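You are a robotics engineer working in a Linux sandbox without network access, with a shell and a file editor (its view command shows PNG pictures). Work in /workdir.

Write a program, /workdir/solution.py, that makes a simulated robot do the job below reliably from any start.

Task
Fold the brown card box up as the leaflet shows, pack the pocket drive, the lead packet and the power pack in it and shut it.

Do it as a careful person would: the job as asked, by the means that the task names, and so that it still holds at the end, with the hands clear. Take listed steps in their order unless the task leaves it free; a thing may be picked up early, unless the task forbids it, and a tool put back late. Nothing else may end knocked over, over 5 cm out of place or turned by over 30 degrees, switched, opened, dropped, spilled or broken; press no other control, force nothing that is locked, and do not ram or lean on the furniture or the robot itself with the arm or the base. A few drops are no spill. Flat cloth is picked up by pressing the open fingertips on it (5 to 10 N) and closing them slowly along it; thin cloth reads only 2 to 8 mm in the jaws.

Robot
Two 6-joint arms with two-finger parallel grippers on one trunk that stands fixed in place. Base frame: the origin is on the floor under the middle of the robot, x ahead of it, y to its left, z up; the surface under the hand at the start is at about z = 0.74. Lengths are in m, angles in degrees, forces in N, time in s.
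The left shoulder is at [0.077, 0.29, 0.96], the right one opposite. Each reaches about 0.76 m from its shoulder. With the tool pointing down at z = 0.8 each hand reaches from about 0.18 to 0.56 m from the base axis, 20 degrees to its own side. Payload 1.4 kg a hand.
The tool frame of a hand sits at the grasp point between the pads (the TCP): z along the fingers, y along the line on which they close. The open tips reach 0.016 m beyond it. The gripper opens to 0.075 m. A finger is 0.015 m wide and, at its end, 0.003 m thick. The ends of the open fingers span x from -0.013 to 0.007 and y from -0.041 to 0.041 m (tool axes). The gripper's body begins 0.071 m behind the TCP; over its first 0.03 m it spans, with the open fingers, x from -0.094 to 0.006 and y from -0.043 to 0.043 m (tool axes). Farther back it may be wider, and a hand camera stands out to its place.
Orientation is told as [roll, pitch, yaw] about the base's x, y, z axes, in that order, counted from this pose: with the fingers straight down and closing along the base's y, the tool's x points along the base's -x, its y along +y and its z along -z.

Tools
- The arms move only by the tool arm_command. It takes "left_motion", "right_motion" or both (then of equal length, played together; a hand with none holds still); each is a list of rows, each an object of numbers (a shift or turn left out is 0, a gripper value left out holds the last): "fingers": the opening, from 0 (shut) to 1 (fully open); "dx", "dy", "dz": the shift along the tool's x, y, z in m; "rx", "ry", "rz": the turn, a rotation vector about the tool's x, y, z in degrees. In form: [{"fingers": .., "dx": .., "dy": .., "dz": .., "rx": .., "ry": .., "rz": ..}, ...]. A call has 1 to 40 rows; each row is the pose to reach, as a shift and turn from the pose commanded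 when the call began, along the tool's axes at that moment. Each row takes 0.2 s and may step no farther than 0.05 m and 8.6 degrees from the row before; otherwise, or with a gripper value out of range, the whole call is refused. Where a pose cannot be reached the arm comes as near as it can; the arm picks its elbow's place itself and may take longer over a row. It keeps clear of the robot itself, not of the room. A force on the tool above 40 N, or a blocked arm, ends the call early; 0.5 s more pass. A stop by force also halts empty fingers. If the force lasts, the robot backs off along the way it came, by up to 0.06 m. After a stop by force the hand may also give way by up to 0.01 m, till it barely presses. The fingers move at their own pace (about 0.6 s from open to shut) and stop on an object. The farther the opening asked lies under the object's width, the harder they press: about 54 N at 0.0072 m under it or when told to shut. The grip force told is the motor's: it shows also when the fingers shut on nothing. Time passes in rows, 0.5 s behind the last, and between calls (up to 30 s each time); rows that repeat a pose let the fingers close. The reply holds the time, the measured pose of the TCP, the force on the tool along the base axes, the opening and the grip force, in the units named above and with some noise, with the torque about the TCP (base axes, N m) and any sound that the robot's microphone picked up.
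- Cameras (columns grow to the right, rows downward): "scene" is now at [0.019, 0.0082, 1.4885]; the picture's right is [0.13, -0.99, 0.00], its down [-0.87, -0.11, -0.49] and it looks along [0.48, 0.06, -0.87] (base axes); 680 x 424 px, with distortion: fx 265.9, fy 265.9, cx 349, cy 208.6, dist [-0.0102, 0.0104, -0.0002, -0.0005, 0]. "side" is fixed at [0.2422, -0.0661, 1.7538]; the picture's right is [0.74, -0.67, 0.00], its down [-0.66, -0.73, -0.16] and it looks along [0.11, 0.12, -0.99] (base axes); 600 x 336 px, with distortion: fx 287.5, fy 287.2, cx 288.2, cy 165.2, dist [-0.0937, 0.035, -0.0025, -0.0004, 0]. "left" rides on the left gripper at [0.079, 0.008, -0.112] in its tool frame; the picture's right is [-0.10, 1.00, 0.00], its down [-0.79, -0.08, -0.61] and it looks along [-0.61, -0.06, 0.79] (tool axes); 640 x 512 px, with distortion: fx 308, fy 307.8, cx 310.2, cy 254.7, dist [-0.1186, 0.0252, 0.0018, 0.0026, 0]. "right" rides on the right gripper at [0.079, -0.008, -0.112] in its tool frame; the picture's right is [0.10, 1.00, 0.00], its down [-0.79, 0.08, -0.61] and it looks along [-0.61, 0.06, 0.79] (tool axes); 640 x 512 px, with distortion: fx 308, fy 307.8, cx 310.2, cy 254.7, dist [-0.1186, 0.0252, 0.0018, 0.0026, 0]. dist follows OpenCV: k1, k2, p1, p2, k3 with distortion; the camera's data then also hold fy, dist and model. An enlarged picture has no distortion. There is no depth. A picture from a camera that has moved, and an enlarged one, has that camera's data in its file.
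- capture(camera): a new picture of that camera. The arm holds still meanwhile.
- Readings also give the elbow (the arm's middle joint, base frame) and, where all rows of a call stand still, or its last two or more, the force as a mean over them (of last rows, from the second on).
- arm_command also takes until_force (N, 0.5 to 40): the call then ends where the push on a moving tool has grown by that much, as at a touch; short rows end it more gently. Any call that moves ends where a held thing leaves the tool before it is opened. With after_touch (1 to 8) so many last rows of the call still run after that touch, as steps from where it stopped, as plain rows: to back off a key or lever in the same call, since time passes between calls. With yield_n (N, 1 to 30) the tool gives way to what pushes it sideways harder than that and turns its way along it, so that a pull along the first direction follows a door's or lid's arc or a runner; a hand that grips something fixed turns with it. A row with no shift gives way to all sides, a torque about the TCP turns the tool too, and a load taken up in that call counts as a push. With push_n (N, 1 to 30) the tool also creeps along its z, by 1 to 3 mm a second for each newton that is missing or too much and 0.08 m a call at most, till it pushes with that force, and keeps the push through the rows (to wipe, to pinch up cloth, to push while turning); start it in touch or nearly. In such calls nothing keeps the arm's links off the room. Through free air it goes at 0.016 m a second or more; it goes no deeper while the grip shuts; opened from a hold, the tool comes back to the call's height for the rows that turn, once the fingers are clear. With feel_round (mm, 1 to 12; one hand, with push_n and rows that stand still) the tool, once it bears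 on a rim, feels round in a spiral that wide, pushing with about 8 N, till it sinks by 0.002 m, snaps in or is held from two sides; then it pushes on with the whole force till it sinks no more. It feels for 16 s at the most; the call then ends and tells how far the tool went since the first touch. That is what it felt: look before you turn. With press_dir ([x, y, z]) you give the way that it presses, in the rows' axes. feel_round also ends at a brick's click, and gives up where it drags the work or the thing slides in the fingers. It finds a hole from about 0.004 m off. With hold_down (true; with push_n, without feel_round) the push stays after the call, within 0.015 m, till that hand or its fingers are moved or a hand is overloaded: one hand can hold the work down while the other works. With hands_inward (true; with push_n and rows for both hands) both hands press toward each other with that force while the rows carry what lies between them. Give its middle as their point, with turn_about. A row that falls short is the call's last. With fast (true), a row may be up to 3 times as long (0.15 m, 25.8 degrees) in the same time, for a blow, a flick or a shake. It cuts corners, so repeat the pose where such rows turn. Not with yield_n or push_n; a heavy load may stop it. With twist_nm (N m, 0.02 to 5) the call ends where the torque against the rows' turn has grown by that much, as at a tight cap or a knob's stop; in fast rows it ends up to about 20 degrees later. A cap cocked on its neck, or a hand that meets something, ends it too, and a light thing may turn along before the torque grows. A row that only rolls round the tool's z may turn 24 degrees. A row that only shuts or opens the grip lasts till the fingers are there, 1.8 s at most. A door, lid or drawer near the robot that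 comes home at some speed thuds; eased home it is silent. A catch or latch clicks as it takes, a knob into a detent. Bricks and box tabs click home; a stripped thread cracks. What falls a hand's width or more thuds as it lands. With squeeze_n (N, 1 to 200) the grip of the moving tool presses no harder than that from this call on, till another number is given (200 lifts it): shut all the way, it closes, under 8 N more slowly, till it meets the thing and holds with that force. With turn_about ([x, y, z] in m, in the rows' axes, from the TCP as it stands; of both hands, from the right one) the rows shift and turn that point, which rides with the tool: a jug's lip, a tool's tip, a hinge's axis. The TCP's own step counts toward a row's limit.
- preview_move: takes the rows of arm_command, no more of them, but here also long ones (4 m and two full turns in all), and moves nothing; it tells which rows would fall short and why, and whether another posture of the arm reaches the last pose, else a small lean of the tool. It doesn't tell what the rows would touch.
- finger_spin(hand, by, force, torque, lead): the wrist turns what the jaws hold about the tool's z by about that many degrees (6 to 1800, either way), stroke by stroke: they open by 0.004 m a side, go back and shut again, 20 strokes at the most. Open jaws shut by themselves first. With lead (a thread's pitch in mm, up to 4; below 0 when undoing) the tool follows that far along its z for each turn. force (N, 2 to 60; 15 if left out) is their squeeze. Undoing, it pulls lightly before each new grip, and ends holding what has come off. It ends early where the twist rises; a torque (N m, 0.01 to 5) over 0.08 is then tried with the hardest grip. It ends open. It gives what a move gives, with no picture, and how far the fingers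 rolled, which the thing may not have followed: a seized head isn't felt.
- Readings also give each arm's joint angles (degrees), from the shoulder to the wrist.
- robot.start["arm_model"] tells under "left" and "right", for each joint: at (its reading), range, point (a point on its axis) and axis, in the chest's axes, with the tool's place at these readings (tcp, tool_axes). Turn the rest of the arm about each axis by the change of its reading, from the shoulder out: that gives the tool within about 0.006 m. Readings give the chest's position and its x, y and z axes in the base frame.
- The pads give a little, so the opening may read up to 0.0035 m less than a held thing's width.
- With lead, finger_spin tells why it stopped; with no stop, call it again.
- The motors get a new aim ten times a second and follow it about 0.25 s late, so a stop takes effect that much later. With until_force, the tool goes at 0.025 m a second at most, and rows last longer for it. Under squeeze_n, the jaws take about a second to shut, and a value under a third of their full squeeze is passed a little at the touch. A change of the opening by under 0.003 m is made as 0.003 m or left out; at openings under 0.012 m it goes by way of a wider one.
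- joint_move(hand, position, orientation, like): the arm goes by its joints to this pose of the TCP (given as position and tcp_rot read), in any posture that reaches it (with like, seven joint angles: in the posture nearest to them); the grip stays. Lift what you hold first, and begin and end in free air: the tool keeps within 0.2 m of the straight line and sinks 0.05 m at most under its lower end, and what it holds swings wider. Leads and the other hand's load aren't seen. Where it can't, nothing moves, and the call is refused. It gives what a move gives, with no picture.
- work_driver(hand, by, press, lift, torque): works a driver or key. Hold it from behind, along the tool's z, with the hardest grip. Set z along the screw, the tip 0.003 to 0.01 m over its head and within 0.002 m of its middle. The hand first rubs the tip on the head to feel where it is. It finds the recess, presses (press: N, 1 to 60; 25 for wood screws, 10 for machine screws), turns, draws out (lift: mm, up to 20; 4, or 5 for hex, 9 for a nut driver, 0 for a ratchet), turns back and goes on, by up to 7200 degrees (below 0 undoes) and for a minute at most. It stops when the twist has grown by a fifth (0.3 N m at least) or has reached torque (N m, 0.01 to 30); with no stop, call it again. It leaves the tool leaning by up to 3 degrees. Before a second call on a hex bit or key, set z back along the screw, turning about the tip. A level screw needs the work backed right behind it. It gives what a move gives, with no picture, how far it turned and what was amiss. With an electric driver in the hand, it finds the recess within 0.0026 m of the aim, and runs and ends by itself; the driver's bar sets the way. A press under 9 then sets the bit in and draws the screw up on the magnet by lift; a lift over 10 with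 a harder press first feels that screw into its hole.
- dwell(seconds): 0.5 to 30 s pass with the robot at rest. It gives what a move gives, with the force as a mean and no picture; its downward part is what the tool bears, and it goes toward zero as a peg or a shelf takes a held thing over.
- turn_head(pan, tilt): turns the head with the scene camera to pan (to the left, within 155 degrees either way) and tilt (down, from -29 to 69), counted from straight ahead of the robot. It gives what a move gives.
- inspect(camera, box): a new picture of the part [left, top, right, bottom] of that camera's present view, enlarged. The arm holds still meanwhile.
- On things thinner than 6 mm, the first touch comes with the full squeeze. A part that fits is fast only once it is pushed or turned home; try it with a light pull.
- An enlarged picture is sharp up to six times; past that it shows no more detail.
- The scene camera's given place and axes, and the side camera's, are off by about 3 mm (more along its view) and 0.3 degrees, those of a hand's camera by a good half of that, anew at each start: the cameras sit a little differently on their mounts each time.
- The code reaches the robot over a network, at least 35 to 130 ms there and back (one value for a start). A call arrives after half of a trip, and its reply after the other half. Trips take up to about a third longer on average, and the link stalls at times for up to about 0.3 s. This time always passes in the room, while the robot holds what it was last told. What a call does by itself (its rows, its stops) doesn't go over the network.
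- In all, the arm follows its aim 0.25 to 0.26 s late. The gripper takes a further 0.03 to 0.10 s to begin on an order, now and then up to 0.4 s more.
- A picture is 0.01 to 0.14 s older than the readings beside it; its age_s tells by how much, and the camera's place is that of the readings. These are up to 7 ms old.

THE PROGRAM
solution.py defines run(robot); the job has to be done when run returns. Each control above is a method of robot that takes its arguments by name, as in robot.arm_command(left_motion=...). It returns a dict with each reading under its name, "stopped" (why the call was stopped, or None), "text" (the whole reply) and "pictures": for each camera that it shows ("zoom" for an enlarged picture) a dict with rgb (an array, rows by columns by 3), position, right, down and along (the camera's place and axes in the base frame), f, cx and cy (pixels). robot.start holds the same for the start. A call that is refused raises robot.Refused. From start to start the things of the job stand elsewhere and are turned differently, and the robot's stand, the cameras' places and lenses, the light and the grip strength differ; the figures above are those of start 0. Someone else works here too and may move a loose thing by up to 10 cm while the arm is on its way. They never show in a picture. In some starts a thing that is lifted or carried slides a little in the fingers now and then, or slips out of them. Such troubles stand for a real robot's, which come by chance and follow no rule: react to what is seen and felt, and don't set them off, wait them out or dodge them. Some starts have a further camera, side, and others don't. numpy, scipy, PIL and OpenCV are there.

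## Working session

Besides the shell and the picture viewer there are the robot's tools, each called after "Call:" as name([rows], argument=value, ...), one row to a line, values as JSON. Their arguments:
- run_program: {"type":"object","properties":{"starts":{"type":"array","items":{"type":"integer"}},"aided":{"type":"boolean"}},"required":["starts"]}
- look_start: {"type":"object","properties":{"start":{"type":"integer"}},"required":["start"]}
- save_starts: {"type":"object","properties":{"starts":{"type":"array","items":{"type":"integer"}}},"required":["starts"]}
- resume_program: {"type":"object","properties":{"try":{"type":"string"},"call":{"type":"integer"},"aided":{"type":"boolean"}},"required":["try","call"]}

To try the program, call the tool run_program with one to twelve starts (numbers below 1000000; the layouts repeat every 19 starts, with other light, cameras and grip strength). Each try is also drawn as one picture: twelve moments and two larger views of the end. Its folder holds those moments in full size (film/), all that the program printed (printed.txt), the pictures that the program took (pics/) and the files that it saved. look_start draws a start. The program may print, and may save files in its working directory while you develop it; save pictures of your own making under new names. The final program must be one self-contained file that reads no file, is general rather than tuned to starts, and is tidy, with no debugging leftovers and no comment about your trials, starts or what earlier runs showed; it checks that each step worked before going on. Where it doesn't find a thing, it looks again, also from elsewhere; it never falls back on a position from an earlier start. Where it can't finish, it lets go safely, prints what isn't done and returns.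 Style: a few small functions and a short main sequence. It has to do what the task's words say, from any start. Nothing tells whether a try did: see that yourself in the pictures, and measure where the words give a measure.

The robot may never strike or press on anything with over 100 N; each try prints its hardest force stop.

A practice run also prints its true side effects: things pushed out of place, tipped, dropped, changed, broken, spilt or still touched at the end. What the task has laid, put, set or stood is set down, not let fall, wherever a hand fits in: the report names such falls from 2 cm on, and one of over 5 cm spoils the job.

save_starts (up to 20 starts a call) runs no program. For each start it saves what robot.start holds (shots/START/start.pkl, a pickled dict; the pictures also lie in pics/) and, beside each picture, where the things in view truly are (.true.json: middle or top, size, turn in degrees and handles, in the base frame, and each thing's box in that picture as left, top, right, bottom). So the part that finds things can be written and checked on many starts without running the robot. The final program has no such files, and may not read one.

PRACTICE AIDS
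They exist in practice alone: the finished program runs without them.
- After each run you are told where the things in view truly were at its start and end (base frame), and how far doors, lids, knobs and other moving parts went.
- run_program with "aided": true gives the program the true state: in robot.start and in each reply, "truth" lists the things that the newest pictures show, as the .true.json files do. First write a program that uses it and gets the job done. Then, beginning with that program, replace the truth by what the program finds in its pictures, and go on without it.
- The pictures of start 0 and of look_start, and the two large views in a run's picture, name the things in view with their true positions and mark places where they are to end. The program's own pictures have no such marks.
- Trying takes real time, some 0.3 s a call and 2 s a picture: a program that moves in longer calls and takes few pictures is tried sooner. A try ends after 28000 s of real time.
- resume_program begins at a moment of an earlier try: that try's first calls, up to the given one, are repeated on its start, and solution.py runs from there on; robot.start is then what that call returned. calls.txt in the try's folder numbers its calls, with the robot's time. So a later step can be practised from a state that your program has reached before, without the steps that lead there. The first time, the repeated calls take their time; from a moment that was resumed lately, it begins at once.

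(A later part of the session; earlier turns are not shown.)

View /tmp/s.png

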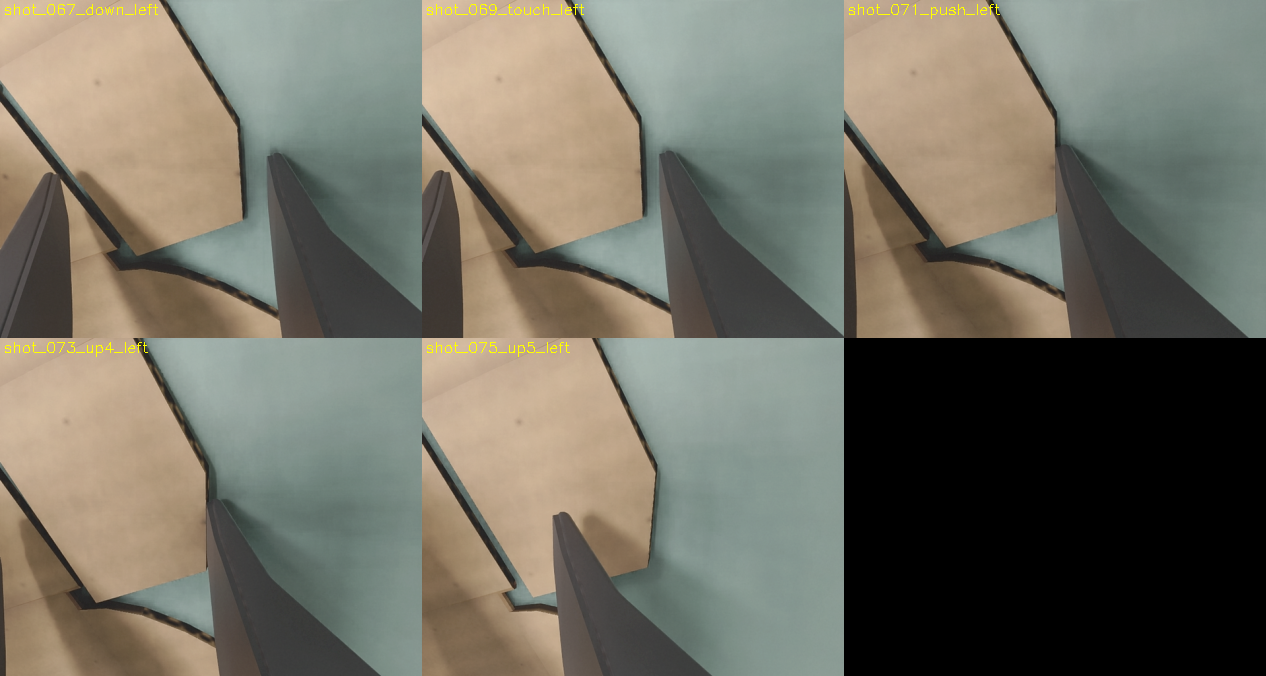

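```bash
cd /workdir; wc -l dev/src/*.py; ls runs | tail -8
```

```text
  169 dev/src/10_geometry.py
  133 dev/src/20_arm.py
  241 dev/src/30_rig.py
  370 dev/src/40_vision.py
  623 dev/src/50_skills.py
  280 dev/src/60_main.py
 1816 total
049_start1
050_start3
051_start3
052_start3
053_start3
054_start3
055_start3
056_start13
```

```bash
cd /workdir; cat dev/src/00*.py 2>/dev/null; cat dev/src/10_geometry.py dev/src/20_arm.py
```

```text
"""Fold the flat card box, pack three things in it and shut it.

Lengths are in m and angles in degrees unless noted; a pose is a 4 x 4 matrix. The box frame
has its origin under the middle of the box's floor: x toward the lid, y to the left, z up.
"""
import contextlib
import itertools
import re

import cv2
import numpy as np
from scipy.spatial import ConvexHull
from scipy.spatial.transform import Rotation

TABLE = 0.74
CARD = 0.0026
HANDS = ('left', 'right')
SIGN = {'left': 1, 'right': -1}
OTHER = {'left': 'right', 'right': 'left'}
X, Y, Z = np.eye(3)
DOWN = np.diag([-1.0, 1.0, -1.0])
TIP = np.array([0.001, 0.0, 0.016])
MAX_OPENING = 0.075


class Setback(Exception):
    """A step could not be planned or did not work."""


# ---------------------------------------------------------------- geometry

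def unit(v):
    return np.asarray(v, float) / np.linalg.norm(v, axis=-1, keepdims=True)


def turn(axis, degrees):
    """Rotation matrices about an axis."""
    return Rotation.from_rotvec(np.multiply.outer(degrees, unit(axis)), degrees=True).as_matrix()


def pose(rotation=np.eye(3), place=(0, 0, 0), point=(0, 0, 0)):
    """Poses with that rotation whose own `point` lies at `place`."""
    origin = np.asarray(place, float) - (rotation @ np.asarray(point, float)[..., None])[..., 0]
    result = np.zeros(origin.shape[:-1] + (4, 4))
    result[..., :3, :3], result[..., :3, 3], result[..., 3, 3] = rotation, origin, 1
    return result


def flat_pose(x, y, yaw, z=TABLE):
    return pose(turn(Z, yaw), (x, y, z))


def yaw_of(frame):
    return np.degrees(np.arctan2(frame[1, 0], frame[0, 0]))


def carry(frame, points):
    """Points of a frame, seen from outside it."""
    points = np.asarray(points, float)
    if points.ndim == 1:
        return frame[..., :3, :3] @ points + frame[..., :3, 3]
    return points @ np.swapaxes(frame[..., :3, :3], -1, -2) + frame[..., None, :3, 3]


def shifted(frame, shift):
    return pose(place=shift) @ frame


def twist(six):
    """The pose given by a shift and a rotation vector in radians."""
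    return pose(cv2.Rodrigues(np.array(six[3:], float))[0], six[:3])


def mismatch(a, b):
    """Shift and rotation vector (radians) from pose b to pose a."""
    return np.r_[a[:3, 3] - b[:3, 3], Rotation.from_matrix(a[:3, :3] @ b[:3, :3].T).as_rotvec()]


inv = np.linalg.inv


# ---------------------------------------------------------------- the card blank

def blank_panels():
    """Each panel's parent, a point and the axis of its crease, and its outline when flat."""
    def mirrored(outline):
        return [(x, -y) for x, y in outline[::-1]]

    def whole(half):
        return half + mirrored(half)

    panels = {
        'floor': (None, (0, 0), X, whole([(-74, 96.7), (74, 96.7)])),
        'front wall': ('floor', (-74, 0), Y, whole([(-117, 98.2), (-74, 98.2)])),
        'wall top': ('front wall', (-116.5, 0), Y, whole([(-124, 93.6), (-117, 93.8)])),
        'inner wall': ('wall top', (-123.8, 0), Y, whole(
            [(-164.5, 36), (-167.5, 38), (-167.5, 69), (-164.5, 71), (-164.5, 91), (-124, 93.6)])),
        'back wall': ('floor', (74, 0), -Y, whole([(74, 96.6), (117.2, 96.6)])),
        'lid': ('back wall', (116.5, 0), -Y, whole([(117.2, 93), (254.6, 93)])),
        'flap': ('lid', (253.7, 0), -Y, whole([(254, 86.4), (289.4, 75.6)]))}
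    outlines = {
        'side': [(-70.6, 96.7), (-71.4, 99.8), (-71.4, 139.4), (71.4, 139.4), (71.4, 99.8), (70.6, 96.7)],
        'front ear': [(-70.6, 99.8), (-126.2, 99.8), (-126.2, 127.8), (-106, 137.8), (-70.6, 137.8)],
        'back ear': [(70.6, 99.8), (70.6, 137.8), (101.6, 137.8), (121.4, 127.5), (121.4, 99.8)],
        'wing': [(123.5, 92), (125.5, 100), (131.5, 108), (143, 116.5), (161.5, 126.6), (234.7, 126.6),
                 (247.5, 92)]}
    for hand, s in SIGN.items():
        for part, parent, point, axis in (('side', 'floor', (0, 96.7 * s), X * s),
                                          ('front ear', f'{hand} side', (-70.6, 0), Y),
                                          ('back ear', f'{hand} side', (70.6, 0), -Y),
                                          ('wing', 'lid', (0, 92 * s), X * s)):
            outline = outlines[part] if s > 0 else mirrored(outlines[part])
            panels[f'{hand} {part}'] = parent, point, axis, outline
    return {name: (parent, np.r_[np.array(point) / 1000, CARD / 2], axis, np.array(outline) / 1000)
            for name, (parent, point, axis, outline) in panels.items()}


PANELS = blank_panels()
CREASES = list(PANELS)[1:]


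def flat_box(place):
    """The state of a box holds its floor's pose and each crease's angle."""
    return {'floor': place, **dict.fromkeys(CREASES, 0.0)}


def hinge(crease, angle):
    _, point, axis, _ = PANELS[crease]
    return pose(cv2.Rodrigues(axis * np.radians(angle))[0], point, point)


def panel_frames(box):
    """For each panel, the pose that takes its flat outline to where it is."""
    frames = {'floor': box['floor']}
    for name in CREASES:
        frames[name] = frames[PANELS[name][0]] @ hinge(name, box[name])
    return frames


def panel_block(name, frame):
    """The block around a panel: its pose and half size."""
    low, high = PANELS[name][3].min(0), PANELS[name][3].max(0)
    return frame @ pose(place=np.r_[(low + high) / 2, CARD / 2]), np.r_[(high - low) / 2, CARD / 2]


def panel_blocks(box):
    return {name: panel_block(name, frame) for name, frame in panel_frames(box).items()}


def between(low, high):
    """The block between two corners."""
    return pose(place=np.add(low, high) / 2), np.subtract(high, low) / 2


def block_corners(blocks):
    signs = np.array(list(itertools.product((1, -1), repeat=3)))
    return np.array([carry(frame, signs * half) for frame, half in blocks])


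def card_corners(box):
    return block_corners(panel_blocks(box).values())


def block_distance(points, block):
    frame, half = block
    beyond = np.abs((points - frame[:3, 3]) @ frame[:3, :3]) - half
    return np.linalg.norm(np.maximum(beyond, 0), axis=-1) + np.minimum(beyond.max(-1), 0)


# ---------------------------------------------------------------- the arms

JOINTS = [0, 1, 3, 4, 5, 6]
STIFFNESS = np.array([280.0, 420.0, 330.0, 14.0, 13.0, 10.0])  # N m per radian


def hand_balls(opening):
    """Balls (x, y, z, radius) that cover the hand, in the tool frame; the fingers come first."""
    finger = []
    for z, back, thick in ((13, -6, 3), (7, -12, 4), (0, -18, 6), (-7, -24, 8), (-15, -31, 11),
                           (-25, -44, 16), (-37, -64, 23), (-50, -94, 25)):
        radius = max(thick / 2, 2.5)
        for x in np.linspace(back + radius, 6 - radius, int((6 - back) / (2 * radius)) + 1):
            finger += [(x, s * (opening * 500 + thick / 2), z, radius) for s in (1, -1)]
    rail = [(x, y, -68, 15) for x in (-81, -56, -31, -7) for y in (-32, -11, 11, 32)]
    motor = [(-44, 0, z, 31) for z in (-105, -135, -165)] + [(-80, 0, -92, 18)]
    camera = [(x, 0, -120, 11) for x in (0, 20, 40, 60)] + [(85, 0, -118, 21)]
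    return np.array(finger + rail + motor + camera) / 1000


FINGER_BALLS = len(hand_balls(0)) - 25


class Arm:
    """One arm's kinematics (radians), with a fitted model of how the tool lies off its readings."""
    # Expected sizes of the joint offsets, the camera's mount error, the stand's error and the sag.
    SPREAD = np.r_[0.02, 0.02, 0.02, 0.06, 0.02, 0.03, [0.0015] * 3, [0.003] * 3, [0.012] * 3, [0.012] * 3,
                   0.003, 0.003, 0.008, 0.015]

    def __init__(self, model, chest, mount):
        self.mount = mount
        self.given = np.radians(model['at'])[JOINTS]
        self.limits = np.radians(model['range'])[JOINTS]
        self.points = np.array(model['point'])[JOINTS] + chest
        self.axes = unit(np.array(model['axis'])[JOINTS])
        self.tool = pose(Rotation.from_matrix(np.array(model['tool_axes']).T).as_matrix(), model['tcp'] + chest)
        self.errors = np.zeros(len(self.SPREAD))
        self.straight, self.pivots, axes = self.forward(np.zeros(6))
        self.mirror = np.sign(axes[0][2])

    def forward(self, joints):
        """The tool's pose as read, and each joint's point and axis."""
        rotation, shift, points, axes = np.eye(3), np.zeros(3), np.empty((6, 3)), np.empty((6, 3))
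        for i in range(6):
            points[i], axes[i] = rotation @ self.points[i] + shift, rotation @ self.axes[i]
            rotation = rotation @ cv2.Rodrigues(self.axes[i] * (joints[i] - self.given[i]))[0]
            shift = points[i] - rotation @ self.points[i]
        return pose(rotation, shift) @ self.tool, points, axes

    def true_pose(self, joints, errors=None):
        errors = self.errors if errors is None else errors
        tool, points, axes = self.forward(joints)
        middles = np.array([(points[1] + points[2]) / 2, (points[2] + points[3]) / 2, points[4],
                            carry(tool, (-0.044, 0, -0.09))])
        weights = np.array([14.0, 10.0, 9.0, 9.0])
        bent = joints + errors[:6]
        for j in range(1, 5):
            lever = weights[j - 1:] @ (middles[j - 1:] - points[j])
            bent[j] += errors[17 + j] * (lever[0] * axes[j][1] - lever[1] * axes[j][0])
        stand = pose(place=points[0]) @ twist(errors[12:18]) @ pose(place=-points[0])
        return stand @ self.forward(bent)[0]

    def camera(self, joints, errors=None):
        errors = self.errors if errors is None else errors
        return self.true_pose(joints, errors) @ self.mount @ twist(errors[6:12])

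    def calibrate(self, samples):
        """Fit the errors to pairs of joint readings and camera poses; return each pair's misfit."""
        weight, ahead = np.array([1, 1, 1, 0.2, 0.2, 0.2]) / 0.0006, pose(place=0.2 * Z)

        def residual(errors):
            return np.r_[np.ravel([mismatch(self.camera(joints, errors) @ ahead, camera @ ahead) * weight
                                   for joints, camera in samples]), errors / self.SPREAD]

        for _ in range(3):
            now = residual(self.errors)
            slope = np.array([residual(self.errors + step) - now for step in np.eye(len(self.errors)) * 1e-5])
            self.errors = self.errors - np.linalg.lstsq(slope.T / 1e-5, now, rcond=None)[0]
        return np.linalg.norm(residual(self.errors)[:6 * len(samples)].reshape(-1, 6), axis=1) * 0.0006

    def inverse(self, tools):
        """Joints for any number of read poses, their degrees of slack, and balls over the links."""
        base, shoulder, elbow, wrist, pan, roll = self.pivots
        cross = np.array([roll[0], pan[1], pan[2]])
        motion = tools @ inv(self.straight)
        centre = carry(motion, cross)
        swing = np.arctan2(centre[..., 1] - base[1], centre[..., 0] - base[0])
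        out = np.stack([np.cos(swing), np.sin(swing), 0 * swing], -1)
        local = np.stack([out, np.cross(Z, out), 0 * out + Z], -2) @ motion[..., :3, :3]
        pitch = np.arctan2(self.mirror * local[..., 0, 1], self.mirror * local[..., 2, 1])
        ahead = np.sin(pitch)[..., None] * out + np.cos(pitch)[..., None] * Z
        across = np.cos(pitch)[..., None] * out - np.sin(pitch)[..., None] * Z
        at_wrist = centre - ahead * (cross - wrist)[2] - across * (cross - wrist)[0]
        at_shoulder = base + out * (shoulder - base)[0] + Z * (shoulder - base)[2]
        span = at_wrist - at_shoulder
        upper, fore = np.hypot(*(elbow - shoulder)[::2]), np.hypot(*(wrist - elbow)[::2])
        cosine = ((span ** 2).sum(-1) - upper ** 2 - fore ** 2) / (2 * upper * fore)
        bend = np.arccos(np.clip(cosine, -1, 1))
        lift = np.arctan2((span * out).sum(-1), span[..., 2]) - np.arctan2(fore * np.sin(bend),
                                                                         upper + fore * np.cos(bend))
        first = lift - np.arctan2(*(elbow - shoulder)[::2])
        both = lift + bend - np.arctan2(*(wrist - elbow)[::2])
        joints = np.stack([self.mirror * swing, first, both - first, (pitch - both + np.pi) % (2 * np.pi) - np.pi,
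                           np.arccos(np.clip(local[..., 1, 1], -1, 1)),
                           np.arctan2(self.mirror * local[..., 1, 0], -self.mirror * local[..., 1, 2])], -1)
        slack = np.minimum(joints - self.limits[:, 0], self.limits[:, 1] - joints).min(-1)
        at_elbow = at_shoulder + upper * (np.sin(lift)[..., None] * out + np.cos(lift)[..., None] * Z)
        links = [centre - across * 0.04, at_wrist] + [at_wrist + (at_elbow - at_wrist) * s for s in (0.2, 0.45, 0.7, 1)]
        links = np.stack(links, -2)
        return joints, np.degrees(np.minimum(slack, bend / 2 - 0.1)), np.concatenate([links, 0 * links[..., :1] + 0.046], -1)

    def joints_for(self, tool, force=None, point=TIP):
        """The joints to command so that the tool truly has that pose and pushes with that force."""
        guess = tool
        for _ in range(4):
            joints = self.inverse(guess)[0]
            guess = guess @ inv(self.true_pose(joints)) @ tool
        if force is not None:
            joints = joints + self.levers(joints, point) @ force / STIFFNESS
        return np.clip(joints, self.limits[:, 0] + 0.01, self.limits[:, 1] - 0.01)

    def levers(self, joints, point):
        tool, points, axes = self.forward(joints)
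        return np.cross(axes, carry(tool, point) - points)

    def balls(self, tools, opening):
        """Slack of the joints and balls over hand and forearm, for any number of true poses."""
        _, slack, links = self.inverse(tools)
        hand = hand_balls(opening)
        centres = carry(tools, hand[:, :3])
        return slack, np.concatenate([np.concatenate([centres, 0 * centres[..., :1] + hand[:, 3:]], -1), links], -2)
```

```bash
cd /workdir; cat dev/src/30_rig.py
```

```text
def given_camera(picture):
    axes = np.transpose([picture['right'], picture['down'], picture['along']])
    return pose(Rotation.from_matrix(axes).as_matrix(), picture['position'])


class Rig:
    """The robot, moved along lists of joint positions, and what is known of the table."""

    def __init__(self, robot):
        self.robot, self.reading = robot, robot.start
        chest = np.array(robot.start['chest position'])
        self.lenses = robot.start['pictures']
        self.head = given_camera(self.lenses['scene'])
        self.arms = {hand: Arm(robot.start['arm_model'][hand], chest,
                               inv(self.read_tool(hand)) @ given_camera(self.lenses[hand])) for hand in HANDS}
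        self.aim = {hand: self.joints(hand) for hand in HANDS}
        self.opening = {hand: robot.start[f'{hand}_width'] for hand in HANDS}
        self.queue = {hand: [] for hand in HANDS}
        self.box, self.mat, self.things, self.packed, self.clicks, self.effort = None, None, {}, set(), 0, 0
        self.fixtures = {'table': between((-1, -1, 0), (2, 1, TABLE)),
                         'plate': between((-0.2, -0.4, 0.81), (0.17, 0.4, 0.86)),
                         **{hand: between((0, 0.3 * s - 0.06, 0.86), (0.12, 0.3 * s + 0.06, 1)) for hand, s in SIGN.items()}}

    @property
    def place(self):
        return self.box['floor']

    def set_box(self, box):
        """Take on a new state of the box; what is packed goes along with it."""
        change, self.box = box['floor'] @ inv(self.place), box
        self.things = {name: (change @ frame if name in self.packed else frame, half)
                       for name, (frame, half) in self.things.items()}

    def read_tool(self, hand):
        rotation = Rotation.from_euler('xyz', self.reading[f'{hand}_tcp_rot'], degrees=True).as_matrix()
        return pose(rotation @ DOWN, self.reading[f'{hand}_position'])

    def joints(self, hand):
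        return self.arms[hand].inverse(self.read_tool(hand))[0]

    def tool(self, hand):
        return self.arms[hand].true_pose(self.joints(hand))

    def note(self, reply):
        self.clicks += 'click' in reply['text']
        return reply

    def wait(self, seconds):
        self.reading = self.note(self.robot.dwell(seconds=seconds))

    def jump(self, hand, joints):
        """Go through free air to these joints; the robot's own aim is then known exactly."""
        tool = self.arms[hand].forward(joints)[0]
        angles = Rotation.from_matrix(tool[:3, :3] @ DOWN).as_euler('xyz', degrees=True)
        self.reading = self.note(self.robot.joint_move(hand=hand, position=tool[:3, 3].tolist(), orientation=angles.tolist()))
        self.aim[hand] = joints

    def add(self, hand, tools, step=0.01, opening=None, force=None, point=TIP):
        """Queue rows of `step` through true poses, each with an opening and a force at `point`."""
        arm, rows, tools = self.arms[hand], self.queue[hand], np.reshape(tools, (-1, 4, 4))
        joints, width = rows[-1] if rows else (self.aim[hand], self.opening[hand])
        widths = np.broadcast_to(width if opening is None else opening, len(tools))
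        forces = np.broadcast_to(0 * Z if force is None else force, (len(tools), 3))
        for tool, goal_width, push in zip(tools, widths, forces):
            goal, count, excess = arm.joints_for(tool, push, point), 0, 2
            while excess > 1:
                count = max(count + 1, int(np.ceil(count * excess)))
                between = [arm.forward(q)[0] for q in np.linspace(joints, goal, count + 1)]
                moves = np.array([mismatch(a, b) for a, b in zip(between[1:], between)])
                excess = max(np.linalg.norm(moves[:, :3], axis=1).max() / step,
                             np.degrees(np.linalg.norm(moves[:, 3:], axis=1).max()) / min(8.3, step * 600))
            rows += zip(np.linspace(joints, goal, count + 1)[1:], np.linspace(width, goal_width, count + 1)[1:])
            joints, width = goal, goal_width

    def stay(self, hand, count, opening=None):
        joints, width = self.queue[hand][-1] if self.queue[hand] else (self.aim[hand], self.opening[hand])
        self.queue[hand] += [(joints, width if opening is None else opening)] * count

    def align(self):
        """Let the hand with fewer rows queued wait for the other."""
        for hand in HANDS:
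            self.stay(hand, len(self.queue[OTHER[hand]]) - len(self.queue[hand]))

    def play(self, **options):
        """Carry out the queued rows of both hands together; card that slips from the fingers doesn't end them."""
        movers = [hand for hand in HANDS if self.queue[hand]]
        self.align()
        queue, self.queue = self.queue, {hand: [] for hand in HANDS}
        while queue['left']:
            for hand in movers:
                start = inv(self.arms[hand].forward(self.aim[hand])[0])
                rows = options[f'{hand}_motion'] = []
                for self.aim[hand], self.opening[hand] in queue[hand][:40]:
                    move = mismatch(start @ self.arms[hand].forward(self.aim[hand])[0], np.eye(4))
                    values = [*move[:3], *np.degrees(move[3:]), min(self.opening[hand] / MAX_OPENING, 1)]
                    rows.append(dict(zip(('dx', 'dy', 'dz', 'rx', 'ry', 'rz', 'fingers'), map(float, values))))
            self.reading = self.note(self.robot.arm_command(**options))
            stopped, done = self.reading['stopped'], 40
            if stopped or any(key.startswith(('left hand', 'right hand')) for key in self.reading):
                self.aim.update({hand: self.joints(hand) for hand in movers})
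                TRACE('stop', stopped, [self.reading[f'{hand}_contact_force'] for hand in HANDS], {k: v for k, v in self.reading.items() if ' hand' in k})
                if 'left the tool' not in str(stopped):
                    raise Setback(f"a hand was stopped: {stopped or 'out of reach'}")
                done = min(int((re.findall(r'row (\d+)', stopped) + [40])[0]), len(rows)) - 1
                for hand in HANDS:
                    joints, width = queue[hand][done]
                    queue[hand][done:done] = [(q, width) for q in np.linspace(self.aim[hand], joints, 4)[1:-1]]
            queue = {hand: queue[hand][done:] for hand in HANDS}

    def bound_for(self, hand):
        """The true poses that a hand's queued rows lead through."""
        return np.array([self.tool(hand)] + [self.arms[hand].true_pose(joints) for joints, _ in self.queue[hand]])


class Rehearsal(Rig):
    """A copy of the rig, with the box elsewhere, that plans an action and stops short of moving."""

    def __init__(self, rig, place):
        vars(self).update(vars(rig), effort=0)
        self.set_box({**rig.box, 'floor': place})

    def align(self, *_):
        raise StopIteration

    add = align

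    def effort_of(self, action, *arguments):
        try:
            action(self, *arguments)
        except StopIteration:
            return self.effort
        except Setback:
            return np.inf


# ---------------------------------------------------------------- planning

def orientations(most=65):
    """A grid of tool rotations that point downward, and for each the direction up to the wrist."""
    leans = [(a, b, 0) for a in range(-70, 71, 10) for b in range(-70, 71, 10) if np.hypot(a, b) <= most]
    tilts = Rotation.from_rotvec(leans, degrees=True).as_matrix()
    grid = (tilts[:, None] @ turn(Z, np.arange(-160.0, 161, 20)) @ DOWN).reshape(-1, 3, 3)
    return grid, -grid[:, :, 2]


def degrees_between(a, b):
    return np.degrees(np.arccos(np.clip(unit(a) @ unit(b), -1, 1)))


MARGIN = np.r_[np.clip(0.002 - (hand_balls(0)[:, 2] - TIP[2]) * 0.16, 0, 0.02), [0.025] * 6]


def obstacles(rig, box):
    change = box['floor'] @ inv(rig.place)
    packed = {name: (change @ rig.things[name][0], rig.things[name][1]) for name in rig.packed}
    return {**rig.fixtures, **rig.things, **packed, **panel_blocks(box)}


def crowding(balls, blocks, touch=(), others=None):
    """How far the balls reach into their margin round the obstacles: 0 is clear, 1 is touching."""
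    centres, radii = balls[..., :3], balls[..., 3]
    worst = np.zeros(radii.shape)
    for name, block in blocks.items():
        depth = 1 - (block_distance(centres, block) - radii) / MARGIN
        if name in touch:
            depth[..., :FINGER_BALLS] = 0
        elif name == 'table' or name in PANELS and abs(block[0][2, 3] - TABLE) < CARD:
            depth[..., :FINGER_BALLS] -= 0.003 / MARGIN[:FINGER_BALLS]
        worst = np.maximum(worst, depth)
    if others is not None:
        near = worst.max(-1) < 1
        squares = (centres[near] ** 2).sum(-1)[..., None] + (others[:, :3] ** 2).sum(-1) - 2 * centres[near] @ others[:, :3].T
        gaps = (np.sqrt(np.abs(squares, dtype=np.float32)) - others[:, 3].astype(np.float32)).min(-1) - radii[near]
        worst[near] = np.maximum(worst[near], 1 - gaps / 0.03)
    return worst.max(-1)


def ranked(rig, hand, paths, taste, opening, states=None, touch=(), others=None):
    """Yield the numbers and costs of clear paths (candidates x steps of poses), the cheapest first."""
    arm, steps = rig.arms[hand], paths.shape[1]
    numbers = np.flatnonzero(np.isfinite(taste))
    joints, slack, _ = arm.inverse(paths[numbers])
    fit = (slack.min(1) > 4) & (np.abs(np.diff(joints, axis=1)).max((1, 2), initial=0) < 1.5)
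    cost = (np.asarray(taste)[numbers] + 3 * np.maximum(14 - slack.min(1), 0)
            + 2 * np.maximum(np.degrees(joints[..., 2]).max(1) - 150, 0))
    order = np.argsort(np.where(fit, cost, np.inf))[:fit.sum()]
    numbers, cost = numbers[order], np.r_[cost[order], [np.inf] * 41]
    scenes, waiting = [obstacles(rig, state) for state in states or [rig.box] * steps], []
    for first in range(0, len(numbers), 40):
        batch = np.arange(first, min(first + 40, len(numbers)))
        crowd = np.zeros(len(batch))
        for k in sorted(range(steps), key=lambda k: k % 3 != 1):
            if len(batch):
                crowd = np.maximum(crowd, crowding(arm.balls(paths[numbers[batch], k], opening)[1], scenes[k], touch, others))
                batch, crowd = batch[crowd < 0.85], crowd[crowd < 0.85]
        waiting = sorted(waiting + list(zip(cost[batch] + 100 * crowd ** 2, numbers[batch])))
        while waiting and waiting[0][0] <= cost[first + 40]:
            yield waiting.pop(0)[::-1]


def allowed(rig, hand, tools, load):
    """Whether the commands for pressing down in these poses stay within the joints' range and off the robot's plate."""
    arm = rig.arms[hand]
    slack, balls = arm.balls(np.array([arm.forward(arm.joints_for(tool, -load * Z))[0] for tool in tools]), 0.02)
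    return slack.min() > 0.7 and (block_distance(balls[..., :3], rig.fixtures['plate']) > balls[..., 3]).all()


def swept(rig, hand, path, opening):
    """A thinned set of balls over all that an arm passes through on a path."""
    balls = rig.arms[hand].balls(np.reshape(path, (-1, 4, 4)), opening)[1].reshape(-1, 4)
    return balls[np.unique(np.round(balls / (0.016, 0.016, 0.016, 0.01)), axis=0, return_index=True)[1]]


def standing(rig, hand):
    return swept(rig, hand, rig.tool(hand), rig.opening[hand])


def travel(rig, hand, goal, opening=None):
    """Queue the clearest of a few routes through free air, after the other hand's rows if need be."""
    arm, start, other = rig.arms[hand], rig.bound_for(hand)[-1], OTHER[hand]
    width, ahead = max(rig.opening[hand], opening or 0), rig.bound_for(other)
    ahead = ahead[min(len(rig.queue[hand]), len(ahead) - 1):]
    others = swept(rig, other, ahead[::-2], MAX_OPENING), swept(rig, other, ahead[-1], MAX_OPENING)
    blocks, away, routes = obstacles(rig, rig.box), unit((goal - ahead[-1])[:3, 3] * (1, 1, 0)), []
    for aside, wait, rise, drop in itertools.product((0, 0.06, 0.12), range(len(ahead) < 2, 2), *[(0, 0.06, 0.13)] * 2):
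        stops = [shifted(start, Z * rise + away * aside * (rise > 0)), shifted(goal, Z * drop + away * aside), goal]
        joints, slack, _ = arm.inverse(np.array([start] + stops))
        if slack[1:3].min() < min(2, slack[0] - 1e-6) and rise + drop + aside:
            continue
        way = np.concatenate([np.linspace(a, b, n + 2)[1:-1] for a, b, n in zip(joints, joints[1:], (2, 12, 2))])
        balls = arm.balls(np.array([arm.forward(q)[0] for q in way]), width)[1]
        crowd = np.maximum(crowding(balls, blocks), 1.2 * crowding(balls, {}, others=others[wait])).max()
        routes.append((crowd + rise + drop + aside + 0.1 * wait, len(routes), crowd, wait, stops[0 if rise else 1:]))
        if crowd < 0.05 or aside and min(routes)[2] < 0.5:
            break
    *_, crowd, wait, stops = min(routes)
    TRACE('route', hand, crowd)
    if wait:
        rig.align()
    rig.add(hand, stops, 0.045, opening)
```

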